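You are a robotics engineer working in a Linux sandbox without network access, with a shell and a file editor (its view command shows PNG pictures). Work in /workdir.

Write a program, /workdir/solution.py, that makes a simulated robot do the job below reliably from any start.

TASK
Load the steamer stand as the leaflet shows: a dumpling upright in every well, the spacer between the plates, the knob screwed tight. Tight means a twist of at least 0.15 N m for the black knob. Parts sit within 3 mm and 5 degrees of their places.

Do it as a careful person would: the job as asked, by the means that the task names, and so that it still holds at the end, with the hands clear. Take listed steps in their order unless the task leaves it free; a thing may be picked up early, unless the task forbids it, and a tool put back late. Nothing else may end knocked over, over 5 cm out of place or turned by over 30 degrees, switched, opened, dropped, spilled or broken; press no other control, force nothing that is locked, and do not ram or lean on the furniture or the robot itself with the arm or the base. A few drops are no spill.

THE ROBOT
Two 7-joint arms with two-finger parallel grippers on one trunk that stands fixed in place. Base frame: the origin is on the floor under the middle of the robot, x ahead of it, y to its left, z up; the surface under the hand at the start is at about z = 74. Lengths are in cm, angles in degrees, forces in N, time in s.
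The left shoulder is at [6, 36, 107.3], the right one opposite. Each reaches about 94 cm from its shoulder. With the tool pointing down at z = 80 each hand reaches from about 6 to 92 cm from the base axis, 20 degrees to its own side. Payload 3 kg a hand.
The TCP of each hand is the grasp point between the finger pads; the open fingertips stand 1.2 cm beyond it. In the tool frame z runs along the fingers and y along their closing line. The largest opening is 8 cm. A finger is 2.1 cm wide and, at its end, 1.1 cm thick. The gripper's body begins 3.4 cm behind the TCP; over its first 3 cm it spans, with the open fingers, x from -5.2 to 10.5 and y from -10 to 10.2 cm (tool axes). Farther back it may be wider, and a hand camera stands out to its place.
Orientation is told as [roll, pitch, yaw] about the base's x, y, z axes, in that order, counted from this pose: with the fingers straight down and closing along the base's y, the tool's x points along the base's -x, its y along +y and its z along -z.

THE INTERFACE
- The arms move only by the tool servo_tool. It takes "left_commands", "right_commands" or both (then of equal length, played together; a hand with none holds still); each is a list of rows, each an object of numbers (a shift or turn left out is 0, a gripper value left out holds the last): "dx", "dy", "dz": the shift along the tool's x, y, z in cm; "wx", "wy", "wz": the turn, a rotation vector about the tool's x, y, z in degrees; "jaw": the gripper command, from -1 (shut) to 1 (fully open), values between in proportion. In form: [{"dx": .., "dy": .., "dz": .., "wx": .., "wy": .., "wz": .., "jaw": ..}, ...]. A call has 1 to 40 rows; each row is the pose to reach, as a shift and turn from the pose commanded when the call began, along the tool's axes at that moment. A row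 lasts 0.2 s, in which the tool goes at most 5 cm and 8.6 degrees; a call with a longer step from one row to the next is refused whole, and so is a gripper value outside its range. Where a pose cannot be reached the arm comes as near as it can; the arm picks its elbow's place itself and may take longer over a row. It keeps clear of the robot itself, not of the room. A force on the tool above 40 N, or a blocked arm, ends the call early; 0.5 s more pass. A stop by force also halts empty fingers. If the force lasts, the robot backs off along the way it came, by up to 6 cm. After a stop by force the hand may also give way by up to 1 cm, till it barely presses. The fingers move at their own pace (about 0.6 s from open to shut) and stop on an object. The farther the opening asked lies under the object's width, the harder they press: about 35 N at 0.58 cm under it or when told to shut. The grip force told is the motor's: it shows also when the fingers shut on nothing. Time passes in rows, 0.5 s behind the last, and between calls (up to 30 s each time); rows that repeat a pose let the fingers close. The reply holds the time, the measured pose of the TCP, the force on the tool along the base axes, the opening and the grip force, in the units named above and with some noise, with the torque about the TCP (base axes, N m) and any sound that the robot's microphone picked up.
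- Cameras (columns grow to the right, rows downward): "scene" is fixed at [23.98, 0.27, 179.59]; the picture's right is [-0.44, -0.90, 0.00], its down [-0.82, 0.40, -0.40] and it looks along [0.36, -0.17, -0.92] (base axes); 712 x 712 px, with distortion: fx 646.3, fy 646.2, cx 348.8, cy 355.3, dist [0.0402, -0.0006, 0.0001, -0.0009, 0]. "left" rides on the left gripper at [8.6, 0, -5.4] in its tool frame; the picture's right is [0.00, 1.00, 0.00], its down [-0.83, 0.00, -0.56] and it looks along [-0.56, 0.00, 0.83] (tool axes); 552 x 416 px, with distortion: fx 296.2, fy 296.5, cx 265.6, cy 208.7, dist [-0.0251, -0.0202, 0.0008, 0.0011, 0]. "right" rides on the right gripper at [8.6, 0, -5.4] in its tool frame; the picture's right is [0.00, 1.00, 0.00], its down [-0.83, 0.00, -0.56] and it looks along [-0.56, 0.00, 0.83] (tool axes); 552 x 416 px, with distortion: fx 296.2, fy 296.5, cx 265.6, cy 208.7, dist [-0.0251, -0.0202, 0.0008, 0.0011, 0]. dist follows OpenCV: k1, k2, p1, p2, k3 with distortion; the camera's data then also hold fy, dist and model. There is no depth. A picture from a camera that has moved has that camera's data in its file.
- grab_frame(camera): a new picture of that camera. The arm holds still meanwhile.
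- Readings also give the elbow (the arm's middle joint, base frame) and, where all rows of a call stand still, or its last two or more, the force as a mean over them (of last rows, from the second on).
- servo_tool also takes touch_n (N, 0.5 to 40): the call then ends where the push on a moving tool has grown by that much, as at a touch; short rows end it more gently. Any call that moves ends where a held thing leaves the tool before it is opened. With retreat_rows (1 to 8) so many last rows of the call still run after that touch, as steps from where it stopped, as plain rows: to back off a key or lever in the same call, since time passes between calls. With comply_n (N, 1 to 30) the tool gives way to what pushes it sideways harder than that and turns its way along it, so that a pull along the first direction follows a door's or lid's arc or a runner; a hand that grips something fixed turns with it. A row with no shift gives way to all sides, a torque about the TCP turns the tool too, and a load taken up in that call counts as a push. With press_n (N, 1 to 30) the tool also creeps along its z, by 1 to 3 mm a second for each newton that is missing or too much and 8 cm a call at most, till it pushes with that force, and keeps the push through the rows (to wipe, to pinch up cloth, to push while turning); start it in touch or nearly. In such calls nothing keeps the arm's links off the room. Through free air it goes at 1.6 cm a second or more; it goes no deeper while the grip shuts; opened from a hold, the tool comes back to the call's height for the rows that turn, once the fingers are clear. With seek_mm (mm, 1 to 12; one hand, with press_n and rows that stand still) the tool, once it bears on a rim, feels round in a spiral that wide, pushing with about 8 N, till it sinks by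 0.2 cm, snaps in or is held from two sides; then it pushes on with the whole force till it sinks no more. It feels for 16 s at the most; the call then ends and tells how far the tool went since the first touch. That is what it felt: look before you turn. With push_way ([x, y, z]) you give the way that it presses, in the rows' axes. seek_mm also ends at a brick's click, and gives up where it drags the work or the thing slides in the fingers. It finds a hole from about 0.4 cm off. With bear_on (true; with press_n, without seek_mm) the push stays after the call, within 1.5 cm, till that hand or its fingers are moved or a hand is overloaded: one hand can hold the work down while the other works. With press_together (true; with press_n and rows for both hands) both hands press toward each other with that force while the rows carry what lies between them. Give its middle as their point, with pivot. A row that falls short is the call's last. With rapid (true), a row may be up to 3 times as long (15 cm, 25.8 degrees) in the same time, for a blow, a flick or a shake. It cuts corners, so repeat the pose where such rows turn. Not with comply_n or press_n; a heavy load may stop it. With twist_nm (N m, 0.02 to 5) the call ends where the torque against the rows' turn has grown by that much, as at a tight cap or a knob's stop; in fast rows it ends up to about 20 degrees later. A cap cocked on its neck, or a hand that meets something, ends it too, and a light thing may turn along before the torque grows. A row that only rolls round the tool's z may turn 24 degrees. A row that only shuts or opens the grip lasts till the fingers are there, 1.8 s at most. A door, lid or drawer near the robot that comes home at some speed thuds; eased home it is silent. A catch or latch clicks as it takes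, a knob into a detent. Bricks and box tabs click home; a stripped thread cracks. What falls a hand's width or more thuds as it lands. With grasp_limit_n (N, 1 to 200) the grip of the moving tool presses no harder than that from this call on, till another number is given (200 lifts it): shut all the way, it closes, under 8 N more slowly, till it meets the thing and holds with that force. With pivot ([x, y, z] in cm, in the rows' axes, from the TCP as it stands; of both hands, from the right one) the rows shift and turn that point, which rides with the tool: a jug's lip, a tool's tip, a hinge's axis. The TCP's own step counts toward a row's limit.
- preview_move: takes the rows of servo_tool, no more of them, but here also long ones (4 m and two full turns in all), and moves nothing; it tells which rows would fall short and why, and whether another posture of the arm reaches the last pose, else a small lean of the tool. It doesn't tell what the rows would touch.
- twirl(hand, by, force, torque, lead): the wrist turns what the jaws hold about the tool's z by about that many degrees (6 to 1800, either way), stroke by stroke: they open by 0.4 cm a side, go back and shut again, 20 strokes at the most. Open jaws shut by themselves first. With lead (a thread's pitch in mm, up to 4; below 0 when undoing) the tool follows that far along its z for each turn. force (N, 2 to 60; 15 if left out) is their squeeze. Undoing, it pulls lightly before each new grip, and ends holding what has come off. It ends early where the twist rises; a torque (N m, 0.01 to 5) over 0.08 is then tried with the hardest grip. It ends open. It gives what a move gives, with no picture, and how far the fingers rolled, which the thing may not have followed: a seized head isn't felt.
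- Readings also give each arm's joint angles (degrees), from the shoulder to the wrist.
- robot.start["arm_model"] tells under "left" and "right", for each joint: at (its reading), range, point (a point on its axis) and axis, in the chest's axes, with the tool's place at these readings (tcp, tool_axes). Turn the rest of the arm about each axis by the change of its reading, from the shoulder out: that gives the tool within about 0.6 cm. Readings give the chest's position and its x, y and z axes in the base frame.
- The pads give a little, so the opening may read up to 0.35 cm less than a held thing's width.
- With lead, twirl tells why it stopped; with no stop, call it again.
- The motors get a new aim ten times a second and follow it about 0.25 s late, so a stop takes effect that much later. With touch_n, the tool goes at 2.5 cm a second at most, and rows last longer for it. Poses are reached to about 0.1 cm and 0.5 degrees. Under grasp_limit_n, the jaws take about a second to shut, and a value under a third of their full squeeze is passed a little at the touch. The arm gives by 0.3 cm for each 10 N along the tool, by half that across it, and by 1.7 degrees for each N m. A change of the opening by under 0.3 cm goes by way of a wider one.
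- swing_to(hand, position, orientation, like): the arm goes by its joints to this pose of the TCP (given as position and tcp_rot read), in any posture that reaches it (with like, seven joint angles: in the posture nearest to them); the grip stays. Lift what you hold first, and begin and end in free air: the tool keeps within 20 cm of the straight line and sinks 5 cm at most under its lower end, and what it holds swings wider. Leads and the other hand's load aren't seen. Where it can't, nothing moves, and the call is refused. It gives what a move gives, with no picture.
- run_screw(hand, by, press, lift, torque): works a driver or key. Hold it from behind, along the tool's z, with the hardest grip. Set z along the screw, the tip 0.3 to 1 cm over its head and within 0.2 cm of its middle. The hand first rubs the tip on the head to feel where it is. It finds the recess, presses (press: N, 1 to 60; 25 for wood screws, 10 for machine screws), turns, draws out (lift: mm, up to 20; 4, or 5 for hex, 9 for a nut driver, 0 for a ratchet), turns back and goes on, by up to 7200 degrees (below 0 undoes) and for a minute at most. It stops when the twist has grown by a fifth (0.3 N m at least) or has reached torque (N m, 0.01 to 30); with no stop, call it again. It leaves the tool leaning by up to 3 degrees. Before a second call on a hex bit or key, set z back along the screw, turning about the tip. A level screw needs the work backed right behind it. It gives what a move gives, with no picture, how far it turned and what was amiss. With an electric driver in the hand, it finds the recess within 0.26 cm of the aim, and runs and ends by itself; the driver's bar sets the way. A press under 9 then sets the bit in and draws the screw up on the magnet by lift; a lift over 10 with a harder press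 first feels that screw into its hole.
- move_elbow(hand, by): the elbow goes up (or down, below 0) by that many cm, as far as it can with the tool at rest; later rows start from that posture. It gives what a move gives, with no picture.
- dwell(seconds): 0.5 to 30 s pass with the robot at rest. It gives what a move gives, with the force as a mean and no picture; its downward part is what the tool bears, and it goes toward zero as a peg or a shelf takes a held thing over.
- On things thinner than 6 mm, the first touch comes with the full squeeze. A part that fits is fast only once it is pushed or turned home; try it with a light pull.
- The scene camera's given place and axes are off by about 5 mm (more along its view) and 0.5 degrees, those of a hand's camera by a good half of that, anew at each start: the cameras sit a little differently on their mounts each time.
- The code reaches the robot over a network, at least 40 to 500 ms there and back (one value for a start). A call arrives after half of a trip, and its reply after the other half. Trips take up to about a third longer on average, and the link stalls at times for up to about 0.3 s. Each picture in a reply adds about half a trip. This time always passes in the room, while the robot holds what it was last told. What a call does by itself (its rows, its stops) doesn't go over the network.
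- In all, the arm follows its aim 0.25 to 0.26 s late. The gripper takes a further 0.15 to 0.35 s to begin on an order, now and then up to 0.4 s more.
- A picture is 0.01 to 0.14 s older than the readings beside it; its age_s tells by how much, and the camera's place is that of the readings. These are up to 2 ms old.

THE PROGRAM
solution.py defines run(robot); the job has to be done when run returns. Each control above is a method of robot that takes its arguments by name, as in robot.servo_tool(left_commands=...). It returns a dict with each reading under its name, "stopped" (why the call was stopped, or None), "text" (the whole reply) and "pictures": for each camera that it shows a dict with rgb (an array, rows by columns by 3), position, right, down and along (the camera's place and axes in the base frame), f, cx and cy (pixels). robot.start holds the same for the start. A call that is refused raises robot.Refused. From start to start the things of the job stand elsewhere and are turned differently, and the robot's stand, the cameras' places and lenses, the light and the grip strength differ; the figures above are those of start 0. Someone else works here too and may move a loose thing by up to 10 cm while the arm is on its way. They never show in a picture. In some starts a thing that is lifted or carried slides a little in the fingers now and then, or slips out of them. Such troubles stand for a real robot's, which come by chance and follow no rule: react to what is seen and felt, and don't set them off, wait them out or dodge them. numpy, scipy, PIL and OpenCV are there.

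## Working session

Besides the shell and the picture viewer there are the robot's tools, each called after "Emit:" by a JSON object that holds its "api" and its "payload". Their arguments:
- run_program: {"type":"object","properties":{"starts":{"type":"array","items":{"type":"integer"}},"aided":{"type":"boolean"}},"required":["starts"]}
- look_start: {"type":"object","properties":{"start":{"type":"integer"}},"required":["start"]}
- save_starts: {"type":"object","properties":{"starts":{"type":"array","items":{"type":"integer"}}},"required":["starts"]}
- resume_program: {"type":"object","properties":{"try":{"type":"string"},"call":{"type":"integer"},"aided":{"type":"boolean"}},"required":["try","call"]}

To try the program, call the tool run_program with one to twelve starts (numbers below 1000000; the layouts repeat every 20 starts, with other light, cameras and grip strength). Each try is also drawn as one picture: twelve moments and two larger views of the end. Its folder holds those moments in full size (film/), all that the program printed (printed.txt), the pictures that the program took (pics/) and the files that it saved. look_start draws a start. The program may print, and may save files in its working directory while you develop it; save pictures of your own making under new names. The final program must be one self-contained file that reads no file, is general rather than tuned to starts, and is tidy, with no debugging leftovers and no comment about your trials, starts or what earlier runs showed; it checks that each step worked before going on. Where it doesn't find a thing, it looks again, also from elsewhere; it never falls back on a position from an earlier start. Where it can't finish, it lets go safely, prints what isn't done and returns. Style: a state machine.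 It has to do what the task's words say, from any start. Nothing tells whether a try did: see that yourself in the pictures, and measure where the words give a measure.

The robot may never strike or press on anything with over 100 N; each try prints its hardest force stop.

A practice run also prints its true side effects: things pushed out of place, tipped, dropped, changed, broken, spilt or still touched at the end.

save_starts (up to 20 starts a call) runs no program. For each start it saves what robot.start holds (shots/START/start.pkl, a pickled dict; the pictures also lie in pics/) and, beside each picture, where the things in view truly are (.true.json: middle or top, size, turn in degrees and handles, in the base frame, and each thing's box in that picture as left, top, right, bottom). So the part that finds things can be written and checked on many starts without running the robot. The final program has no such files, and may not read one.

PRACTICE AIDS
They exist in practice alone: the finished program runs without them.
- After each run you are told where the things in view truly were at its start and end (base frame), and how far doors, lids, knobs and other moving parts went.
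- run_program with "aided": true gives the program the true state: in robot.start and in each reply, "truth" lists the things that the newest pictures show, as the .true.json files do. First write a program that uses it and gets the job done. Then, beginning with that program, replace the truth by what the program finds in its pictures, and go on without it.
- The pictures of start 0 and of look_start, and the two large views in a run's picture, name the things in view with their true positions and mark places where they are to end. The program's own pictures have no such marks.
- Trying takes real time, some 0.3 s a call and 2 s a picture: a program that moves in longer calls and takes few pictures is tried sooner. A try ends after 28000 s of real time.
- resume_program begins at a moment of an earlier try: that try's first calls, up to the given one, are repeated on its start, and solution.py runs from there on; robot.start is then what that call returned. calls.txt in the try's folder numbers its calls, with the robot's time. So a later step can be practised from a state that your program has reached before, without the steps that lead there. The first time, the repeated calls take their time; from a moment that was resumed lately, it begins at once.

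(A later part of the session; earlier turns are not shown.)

```bash
cd /workdir/src; wc -l *.py build.sh; cat build.sh; cat p1_model.py
```

```text
    64 harness.py
   128 p1_model.py
   185 p2_vision.py
   157 p3_arm.py
   576 p4_job.py
  1046 sol.py
   108 vis0.py
     6 build.sh
  2270 total
#!/bin/bash
# usage: build.sh [final | extra harness files...]
cd /workdir/src
cat p1_model.py p2_vision.py p3_arm.py p4_job.py > sol.py
if [ "$1" = final ]; then cp sol.py ../solution.py; else cat sol.py harness.py "$@" > ../solution.py; fi
python -m pyflakes sol.py 2>/dev/null; python -c "import sol"
"""Loads the steamer stand in the leaflet's order: lower plate, three dumplings, spacer,
upper plate staggered by 60 degrees, three dumplings, knob.

Lengths are in cm, angles in degrees and forces in N. A pose is [x, y, z, yaw, pitch, roll]
of the middle of a part's underside; a plate has a well toward its yaw. A hand's attitude is
its yaw and its tilt about the closing line; with a positive tilt the wrist leans toward the yaw.
"""
from dataclasses import dataclass

import cv2
import numpy as np
from scipy import ndimage
from scipy.spatial.transform import Rotation

UP = np.array([0.0, 0.0, 1.0])
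FLAT = np.array([1.0, 1.0, 0.0])

# Heights over the board that the stand is on.
TABLE_GUESS = 74.5
TIER_SEATS = (2.2, 8.0)
SPACER_SEAT = 5.8
SPACER_RELEASE = 7.7
KNOB_SEAT = 11.6
STUD_TOP = 12.8
TRAVEL = 17.5

WELL_CIRCLE = 4.6
WELL_FLOOR = 0.3
STAGGER = 60
TIGHT_NM = 0.15
STRETCH_LIMIT = 70.5
MAX_SETBACKS = 30


class Setback(Exception):
    """A step did not work out; its state is tried again after a fresh look."""


# ---------------------------------------------------------------- geometry

def heading(angle):
    return np.array([np.cos(np.radians(angle)), np.sin(np.radians(angle)), 0.0])


def bearing(vector):
    return np.degrees(np.arctan2(vector[1], vector[0]))


def span(a, b):
    """The level distance between two places."""
    return np.hypot(a[0] - b[0], a[1] - b[1])


def wrap(angle, period=360):
    return (angle + period / 2) % period - period / 2


def attitude(yaw, tilt, roll=0.0):
    """The tool's axes, as columns in the base frame."""
    return Rotation.from_euler('xyz', [roll, tilt, yaw], degrees=True).as_matrix() @ np.diag([-1.0, 1.0, -1.0])


def upright(place, yaw=0.0):
    return np.r_[place[:3], yaw, 0.0, 0.0]


def turn_of(pose):
    return Rotation.from_euler('zyx', pose[3:6], degrees=True)


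def placed(points, pose):
    return turn_of(pose).apply(points) + pose[:3]


def solid(*profile, at=(0, 0, 0)):
    """Points on a convex solid of revolution, given by (radius, height) pairs."""
    circle = np.array([heading(angle) for angle in range(0, 360, 5)])
    return np.vstack([circle * radius + UP * height for radius, height in profile]) + at


def balls(size, height, circle=0.0, count=1):
    """Spheres [x, y, z, radius] in a ring; they stand in for a thing when moves are planned."""
    return np.array([np.r_[heading(360 * k / count) * circle + UP * height, size] for k in range(count)])


# ---------------------------------------------------------------- the parts

@dataclass(frozen=True, eq=False)
class Kind:
    name: str
    colour: str      # its class in View.colours
    radius: float
    waist: float     # the height at which it is widest
    shape: tuple     # convex pieces whose outlines show in a picture
    body: np.ndarray
    width: float     # between the pads
    gape: float      # the opening for taking it
    squeeze: float
    fingertips: float  # the height that the fingers reach down to
    tilts: tuple     # of the hand, best first

    def grip_height(self, tilt):
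        tilt = np.radians(tilt)
        return self.fingertips + 1.2 * np.cos(tilt) + 1.05 * abs(np.sin(tilt))


WELLS = tuple(solid((2.84, 1.3), at=WELL_CIRCLE * heading(a)) for a in (0, 120, 240))
VENTS = tuple(solid((0.18, 1.25), at=out * heading(a) + side * heading(a + 90))
              for a in (60, 180, 300) for out, side in ((6.25, 0), (5.425, 0.476), (5.425, -0.476)))

STAND = Kind('stand', 'grey', 5.8, 0.3, (solid((5.79, 0.33)),),
             np.vstack([balls(0.8, 0, 5, 16)] + [balls(0.4, z) for z in np.arange(12.4, 1, -0.5)]),
             0.8, 3.0, 200, 12.0, (0, -10, -20, 15))
PLATE = Kind('plate', 'grey', 8.0, 1.3, (solid((8.0, 1.25)),) + WELLS + VENTS,
             np.vstack([balls(0.7, 0.6, 7.3, 30), balls(0.7, 0.6, 5, 15), balls(1.2, 2.6)]),
             2.0, 4.0, 200, 1.6, (0, -8, -14, -20, 15, 30, 45))
DUMPLING = Kind('dumpling', 'pale', 1.85, 1.4,
                (solid((1.0, 0), (1.6, 0.45), (1.83, 0.95), (1.86, 1.35), (1.68, 1.95), (1.2, 2.6), (0.1, 3.9)),),
                np.vstack([balls(1.9, 1.4), balls(0.8, 3.1)]),
                3.55, 6.0, 6, 1.15, (0, 8, -8, 15, -15, 22, -20, 30))
SPACER = Kind('spacer', 'brass', 1.1, 1.1,
              (solid((1.07, 0), (1.07, 2.2)), solid((1.07, 2.2)), solid((0.45, 2.2))),
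              balls(1.5, 1.1), 2.1, 4.2, 12, 1.0, (0, -8, -14, -20, 15, 25))
KNOB = Kind('knob', 'dark', 1.6, 1.9, (solid((1.55, 1.25), (1.55, 2.55), (0.8, 2.85)),),
            balls(1.8, 1.7), 3.05, 5.2, 200, 0.6, (0, -8, -14, -20, 15, 30))

# The lower plate goes down with the hand leaning, so that the rod passes between palm and camera.
ROD_TILT = 52
```

```bash
cd /workdir/src; cat p2_vision.py
```

```text
# ---------------------------------------------------------------- vision

CELL = 0.25
OPPONENT = np.array([[1, -1, 0], [0, 1, -1], [1 / 3, 1 / 3, 1 / 3]], np.float32).T
# Log red/green and green/blue ratios, counted from those of the wooden board.
HUES = {'wood': (0, 0), 'grey': (-0.29, -0.23), 'leaf': (-0.6, 0.33), 'sheen': (-0.47, 0.03),
        'brass': (0.05, 0.62), 'blue': (-0.75, -0.55)}
MOUNT_SLACK = (0.3, 0.3, 0.5, 0.3, 0.3, 0.3)
ON_BOARD = (1, 1, 0, 0, 0, 0)


def grid(middle, half_x, half_y):
    xs, ys = np.arange(-half_x, half_x, CELL), np.arange(-half_y, half_y, CELL)
    return np.stack(np.meshgrid(xs + middle[0], ys + middle[1], indexing='ij'), -1)


def ring_mean(mask, inner, outer):
    """The share of a ring round each cell of a grid that the mask covers."""
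    cells = int(outer / CELL)
    distance = np.hypot(*np.ogrid[-cells:cells + 1, -cells:cells + 1]) * CELL
    kernel = ((distance >= inner) & (distance <= outer)).astype(np.float32)
    return cv2.filter2D(mask.astype(np.float32), -1, kernel / kernel.sum(), borderType=cv2.BORDER_CONSTANT)


class View:
    """A hand camera's picture. The mount is the shift and turn by which the camera sits off its given place."""

    def __init__(self, picture, mount, wood, opening, loaded):
        u, _, vt = np.linalg.svd(np.c_[picture['right'], picture['down'], picture['along']])
        self.lens, self.mount, self.wood = picture, mount, wood
        self.place, self.axes = np.array(picture['position']), u @ vt
        self.rgb = cv2.GaussianBlur(picture['rgb'].astype(np.float32), (0, 0), 0.7) + 4
        self.opening, self.loaded = opening, loaded

    def project(self, points, mount=None):
        mount = self.mount if mount is None else mount
        seen = (points - self.place) @ self.axes - mount[:3]
        seen = seen @ Rotation.from_rotvec(mount[3:], degrees=True).as_matrix()
        x, y = (seen[:, :2] / np.maximum(seen[:, 2:], 0.1)).T
        k1, k2, p1, p2 = self.lens['dist'][:4]
        rr = np.minimum(x * x + y * y, 1.6)
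        gain = 1 + k1 * rr + k2 * rr * rr
        return np.c_[(x * gain + 2 * p1 * x * y + p2 * (rr + 2 * x * x)) * self.lens['f'] + self.lens['cx'],
                     (y * gain + 2 * p2 * x * y + p1 * (rr + 2 * y * y)) * self.lens['fy'] + self.lens['cy']]

    def shows(self, pixels):
        """Which pixels lie in the picture and are hidden neither by the fingers nor by their load."""
        rows, columns = self.rgb.shape[:2]
        u, v = pixels.T
        aside, down = abs(u - self.lens['cx']) / self.lens['f'], (v - self.lens['cy']) / self.lens['fy']
        hidden = (down > 0.24) & (aside > 0.042 * self.opening - 0.02)
        if self.loaded:
            hidden |= (down > 0.1) & (aside < 0.25)
        return (u > 3) & (u < columns - 4) & (v > 3) & (v < rows - 4) & ~hidden

    def sample(self, pixels):
        return cv2.remap(self.rgb, pixels.astype(np.float32), None, cv2.INTER_LINEAR,
                         borderMode=cv2.BORDER_REPLICATE)

    def tones(self, cells, height):
        """Hue and brightness of a level grid's cells, and which of them are in view."""
        pixels = self.project(np.c_[cells.reshape(-1, 2), np.full(cells.size // 2, height)])
        rgb = cv2.GaussianBlur(self.sample(pixels.reshape(cells.shape)), (0, 0), 0.6)
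        return np.log(rgb) @ OPPONENT, self.shows(pixels).reshape(cells.shape[:2])

    def wood_tone(self, cells, height):
        tones, seen = self.tones(cells, height)
        brown = tones[seen & (tones[..., 0] > 0.18) & (tones[..., 1] > 0.08)]
        if len(brown) < 1000:
            raise Setback('the board is not in view')
        tone = np.median(brown, 0)
        for _ in range(5):
            tone = np.median(brown[np.linalg.norm(brown[:, :2] - tone[:2], axis=1) < 0.12], 0)
        return tone

    def colours(self, cells, height):
        tones, seen = self.tones(cells, height)
        tones = tones - self.wood
        nearest = np.argmin([np.hypot(tones[..., 0] - a, tones[..., 1] - b) for a, b in HUES.values()], axis=0)
        masks = {name: seen & (nearest == k) for k, name in enumerate(HUES)}
        dark = tones[..., 2] < -0.15
        return dict(masks, seen=seen, dark=masks['grey'] & dark, pale=masks['grey'] & ~dark,
                    ground=masks['wood'] | masks['leaf'] | masks['sheen'])

    def spots(self, kind, cells, height):
        """Where something of this kind's colour and size may stand at that height: (score, place), best first."""
        masks = self.colours(cells, height + kind.waist)
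        large = kind.radius > 3
        inside = (0.6 * kind.radius * large, 0.94 * kind.radius)
        around = (kind.radius + 0.3, kind.radius + 1.6) if large else (kind.radius + 0.7, kind.radius + 1.7)
        score = (ring_mean(masks[kind.colour], *inside) / np.maximum(ring_mean(masks['seen'], *inside), 0.6)
                 * ring_mean(masks['ground'], *around) / np.maximum(ring_mean(masks['seen'], *around), 0.5))
        score = cv2.GaussianBlur(score, (0, 0), 1)
        peaks = (score > 0.45) & (score == ndimage.maximum_filter(score, int(2 * kind.radius / CELL)))
        found = [(score[i, j], np.r_[cells[i, j], height]) for i, j in zip(*np.nonzero(peaks))]
        return sorted(found, key=lambda spot: -spot[0])

    def outline(self, shape, pose, mount):
        """Points of the shape on its pieces' outlines in view: points, pixels, normals, the pieces' sizes."""
        found = []
        for piece in shape:
            pixels = self.project(placed(piece, pose), mount)
            hull = cv2.convexHull(pixels.astype(np.float32), returnPoints=False)[:, 0]
            sides = np.linalg.norm(pixels[hull] - pixels[np.roll(hull, 1)], axis=1)
            length, count = max(sides.sum(), 1e-3), int(np.clip(sides.sum() / 5, 8, 90))
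            marks = (np.arange(count) + 0.5) * length / count
            here, ahead, behind = (
                np.array([np.interp(marks + shift, np.cumsum(sides), column, period=length)
                          for column in np.c_[piece, pixels][hull].T]).T for shift in (0, 1, -1))
            normals = (ahead - behind)[:, [4, 3]] * [1, -1]
            normals /= np.maximum(np.linalg.norm(normals, axis=1, keepdims=True), 1e-9)
            found.append(np.c_[here, normals, np.full(count, length / 7)])
        found = np.vstack(found)
        found = found[self.shows(found[:, 3:5])]
        return found[:, :3], found[:, 3:5], found[:, 5:7], found[:, 7]

    def edges(self, pixels, normals, reach):
        """The clearest edge within reach along each normal: its pixel and a weight from 0 to 1."""
        limit = np.ceil(reach.max()) + 1
        steps = np.arange(-limit, limit + 0.1, 0.5)
        tones = self.sample(pixels[:, None] + normals[:, None] * steps[:, None])
        tones = tones @ OPPONENT / tones.mean((1, 2), keepdims=True)
        slope = np.linalg.norm((tones[:, 2:] - tones[:, :-2]) * [2, 2, 1], axis=2)
        before, peak, after = slope[:, :-2], slope[:, 1:-1], slope[:, 2:]
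        away = steps[2:-2] / reach[:, None]
        merit = peak * (1 - 0.6 * away ** 2) * ((peak >= before) & (peak >= after) & (abs(away) <= 1))
        best = np.arange(len(pixels)), merit.argmax(1)
        offset = steps[2:-2][best[1]] + 0.25 * (before - after)[best] / np.minimum((before - 2 * peak + after)[best], -1e-6)
        found = merit[best] > 0
        return pixels + normals * (offset * found)[:, None], np.clip(peak[best] / 0.08 - 0.15, 0, 1) * found


def fit(views, shape, pose, slack, reaches, mount_slack=(0,) * 6):
    """Draws a shape's outlines onto the edges in the views.

    The slacks tell how far pose and mount may be off, 0 fixing a value; the reaches, in pixels, how
    far edges are sought in each round. Returns pose, mount and the share of the outline that lies on
    edges in the worst view.
    """
    prior, state = np.r_[pose, np.zeros(6)], np.r_[pose, views[0].mount]
    slack = np.r_[slack, mount_slack].astype(float)
    free = slack > 0
    nudges = np.diag(slack)[free]

    def misses(marks, values):
        return [((view.project(placed(points, values[:6]), values[6:]) - edge) * normals).sum(1)
                for view, points, normals, edge, _ in marks]

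    for reach in reaches:
        marks = []
        for view in views:
            points, pixels, normals, size = view.outline(shape, state[:6], state[6:])
            if len(points) < 8:
                return state[:6], state[6:], 0.0
            marks.append((view, points, normals, *view.edges(pixels, normals, np.clip(size, 1.5, reach))))
        weight = np.concatenate([mark[4] for mark in marks])
        miss = np.concatenate(misses(marks, state))
        slopes = np.array([np.concatenate(misses(marks, state + nudge / 100)) - miss for nudge in nudges]).T * 100
        step = np.zeros(len(nudges))
        for _ in range(8):
            trusted = slopes.T * weight / (1 + ((miss + slopes @ step) * 5 / reach) ** 2)
            step = -np.linalg.solve(trusted @ slopes + 0.3 * np.eye(len(step)),
                                    trusted @ miss + 0.3 * (state - prior)[free] / slack[free])
        state = state + step @ nudges
    score = min(np.mean((abs(miss) < 0.6 * reaches[-1]) & (mark[4] > 0.2))
                for miss, mark in zip(misses(marks, state), marks))
    return state[:6], state[6:], score


def measure(view, kind, pose, slack=ON_BOARD, doubt=0.8):
    """A part's pose and the fit's score, from a guess that is good to about `doubt` cm."""
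    scale = view.lens['f'] / np.linalg.norm(pose[:3] + UP * kind.waist - view.place)
    fine = max(2.0, 0.13 * scale) if kind.radius < 3 else 2.0
    reaches = (max(doubt * scale, fine), max(doubt * scale / 2, fine), fine, fine)
    if kind is not PLATE:
        pose, _, score = fit([view], kind.shape, pose, slack, reaches)
        return pose, score
    pose, _, rim = fit([view], kind.shape[:1], pose, slack, reaches)
    turnable = np.maximum(slack, [0, 0, 0, 10, 0, 0])
    tries = [fit([view], WELLS + VENTS, pose + [0, 0, 0, turn, 0, 0], (0, 0, 0, 10, 0, 0), (6, 3, 2))
             for turn in (0, *range(-60, 60, 8))]
    pose, _, score = fit([view], kind.shape, max(tries, key=lambda t: t[2])[0], turnable, (3, 2, 2))
    return pose, min(rim, score + 0.2)
```

```bash
cd /workdir/src; cat p3_arm.py
```

```text
# ---------------------------------------------------------------- the arms

class Arm:
    """One arm with its gripper and camera. Moves are counted from the measured pose."""

    def __init__(self, robot, readings, name):
        self.robot, self.readings, self.name = robot, readings, name
        self.side = 1 if name == 'left' else -1
        joint = robot.start['arm_model'][name]['point'][0]
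        self.shoulder = np.array(readings['chest position']) + np.array(joint) @ np.array(readings['chest axes'])
        self.mount = np.zeros(6)
        self.wood = None
        self.load = None

    def read(self, key):
        return self.readings[f'{self.name}_{key}']

    @property
    def position(self):
        return np.array(self.read('position'))

    @property
    def axes(self):
        roll, tilt, yaw = self.read('tcp_rot')
        return attitude(yaw, tilt, roll)

    @property
    def tilt(self):
        return self.read('tcp_rot')[1]

    @property
    def yaw(self):
        """The yaw, counted on past half a turn as far as the wrist is wound."""
        wound = self.outward(self.position) + self.side * self.read('joint angles')[6]
        return wound + wrap(self.read('tcp_rot')[2] - wound)

    def outward(self, place):
        return bearing(place[:3] - self.shoulder)

    def yaws(self, place):
        """The yaws that the wrist can take over a place, in rising order."""
        return np.sort(self.outward(place) + self.side * np.arange(-190, 101, 10))

    def stretch(self, position, axes):
        """How far the wrist is from the shoulder with the tool in this pose."""
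        wrist = position - 20.7 * axes[:, 2] - self.shoulder
        along = wrist @ axes[:, 2]
        return np.hypot(along, np.sqrt(max(wrist @ wrist - along ** 2, 0)) - 8.8)

    def within_reach(self, position, axes, limit=STRETCH_LIMIT):
        while self.stretch(position, axes) > limit and span(position, self.shoulder) > 30:
            position = position - 0.2 * heading(self.outward(position))
        return position

    def servo(self, rows, **options):
        """Plays rows; tells whether they were stopped."""
        reply = self.robot.servo_tool(**{f'{self.name}_commands': rows}, **options)
        self.readings.update(reply)
        if self.load and ('left the tool' in (reply['stopped'] or '') or self.read('opening') < self.load.width - 0.7):
            kind, self.load = self.load, None
            raise Setback(f'the {kind.name} slipped out of the fingers')
        return bool(reply['stopped'])

    def follow(self, path, **options):
        position, axes = self.position, self.axes
        steps = [np.r_[(goal - position) @ axes, Rotation.from_matrix(axes.T @ turn).as_rotvec(degrees=True)]
                 for goal, turn in path]
        return self.servo([dict(zip(('dx', 'dy', 'dz', 'wx', 'wy', 'wz'), map(float, step))) for step in steps],
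                          **options)

    def go(self, position, yaw=None, tilt=None, step=4.0, **options):
        """Moves through free air, on a line that is drawn in toward the shoulder where it is out of reach."""
        start, start_turn = self.position, np.array([self.yaw, self.tilt])
        turn = np.array([self.yaw if yaw is None else yaw, self.tilt if tilt is None else tilt]) - start_turn
        count = int(max(1, np.ceil(np.linalg.norm(position - start) / step), np.ceil(np.linalg.norm(turn) / 7)))
        path = []
        for share in np.minimum(np.arange(1, count + 3) / count, 1):
            axes = attitude(*start_turn + share * turn)
            path.append((self.within_reach(start + share * (position - start), axes, STRETCH_LIMIT + 0.5), axes))
        for part in np.array_split(np.arange(len(path)), np.ceil(len(path) / 22)):
            if self.follow([path[k] for k in part], **options) or np.linalg.norm(self.position - path[part[-1]][0]) > 2:
                raise Setback(f'the {self.name} hand did not get through: {self.readings["stopped"]}')

    def settle(self, position, yaw, tilt, tolerance=0.05):
        for _ in range(5):
            error = position - self.position
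            if np.hypot(*error[:2]) < tolerance and abs(error[2]) < 0.15:
                return
            count = int(np.ceil(np.linalg.norm(error) / 0.5))
            self.follow([(self.position + 0.85 * error * min(k / count, 1), attitude(yaw, tilt))
                         for k in range(1, count + 2)], touch_n=8)
        if np.linalg.norm(position - self.position) > 0.4:
            raise Setback(f'the {self.name} hand does not come to its place')

    def slide(self, height, step, **options):
        """Moves straight up or down to a height; tells whether it was stopped on the way."""
        start, axes = self.position, self.axes
        count = int(np.clip(np.ceil(abs(height - start[2]) / step), 1, 40))
        return self.follow([(start + UP * (height - start[2]) * k / count, axes) for k in range(1, count + 1)],
                           **options)

    def roll(self, angle, pace=22, **options):
        """Turns about the tool's axis, clockwise from above; tells whether it was stopped on the way."""
        count = int(np.ceil(abs(angle) / pace))
        return self.servo([{'wz': float(angle * min(k / count, 1))} for k in range(1, count + 3)], **options)

    def open(self, width):
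        self.load = None
        if abs(self.read('opening') - width) > 0.2:
            self.servo([{'jaw': width / 4 - 1}])

    def grip(self, kind):
        self.servo([{'jaw': -1}], grasp_limit_n=kind.squeeze)
        if abs(self.read('opening') - kind.width) > 0.45:
            self.open(kind.gape)
            raise Setback(f'the fingers did not close on the {kind.name}')
        self.load = kind

    def twist(self):
        """The torque against a clockwise turn, as a mean of several readings."""
        torques = [self.read('torque')[2]]
        for _ in range(3):
            self.readings.update(self.robot.dwell(seconds=0.5))
            torques.append(self.read('torque')[2])
        return np.mean(torques)

    def look(self):
        picture = self.robot.grab_frame(camera=self.name)['pictures'][self.name]
        return View(picture, self.mount, self.wood, self.read('opening'), self.load not in (None, PLATE))


def hand_boxes(opening):
    """Fingers, palm, marker, camera bracket and wrist as boxes in the tool frame: lower and upper corners."""
    gap = opening / 2
    boxes = np.array([[-1.05, gap, -1.0, 1.05, gap + 1.3, 1.2], [-1.05, -gap - 1.3, -1.0, 1.05, -gap, 1.2],
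                      [-1.3, gap, -3.4, 1.3, gap + 3, -1.0], [-1.3, -gap - 3, -3.4, 1.3, -gap, -1.0],
                      [-3.2, -10.2, -11, 3.2, 10.2, -3.37], [-5.2, -2, -11, -3, 2, -4.5],
                      [3, -2.2, -11, 4.4, 2.2, -5.9], [3, -0.7, -11, 10.5, 0.7, -7],
                      [7.5, -1.4, -11, 10.5, 1.4, -3.4], [-5.5, -5.5, -30, 5.5, 5.5, -9.5]])
    return boxes[:, :3], boxes[:, 3:]


def strain(arm, position, yaw, tilt, opening, obstacles):
    """How awkward a pose of the hand is; infinite where it is out of reach or touches an obstacle."""
    axes = attitude(yaw, tilt)
    stretch = max(arm.stretch(position, axes), arm.stretch(position + 6 * UP, axes))
    lower, upper = hand_boxes(opening)
    near = obstacles[np.linalg.norm(obstacles[:, :3] - position, axis=1) < 36]
    middles = ((near[:, :3] - position) @ axes)[:, None]
    gaps = np.linalg.norm(np.maximum(np.maximum(lower - middles, middles - upper), 0), axis=2) - near[:, 3:]
    gap = gaps.min(initial=3.0)
    if stretch > STRETCH_LIMIT or gap < 0.25:
        return np.inf
    wound = abs(arm.side * (yaw - arm.outward(position)) + 30)
    return 1 / gap + 0.2 * max(stretch - 66, 0) + 0.3 * (wound / 160) ** 2
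```

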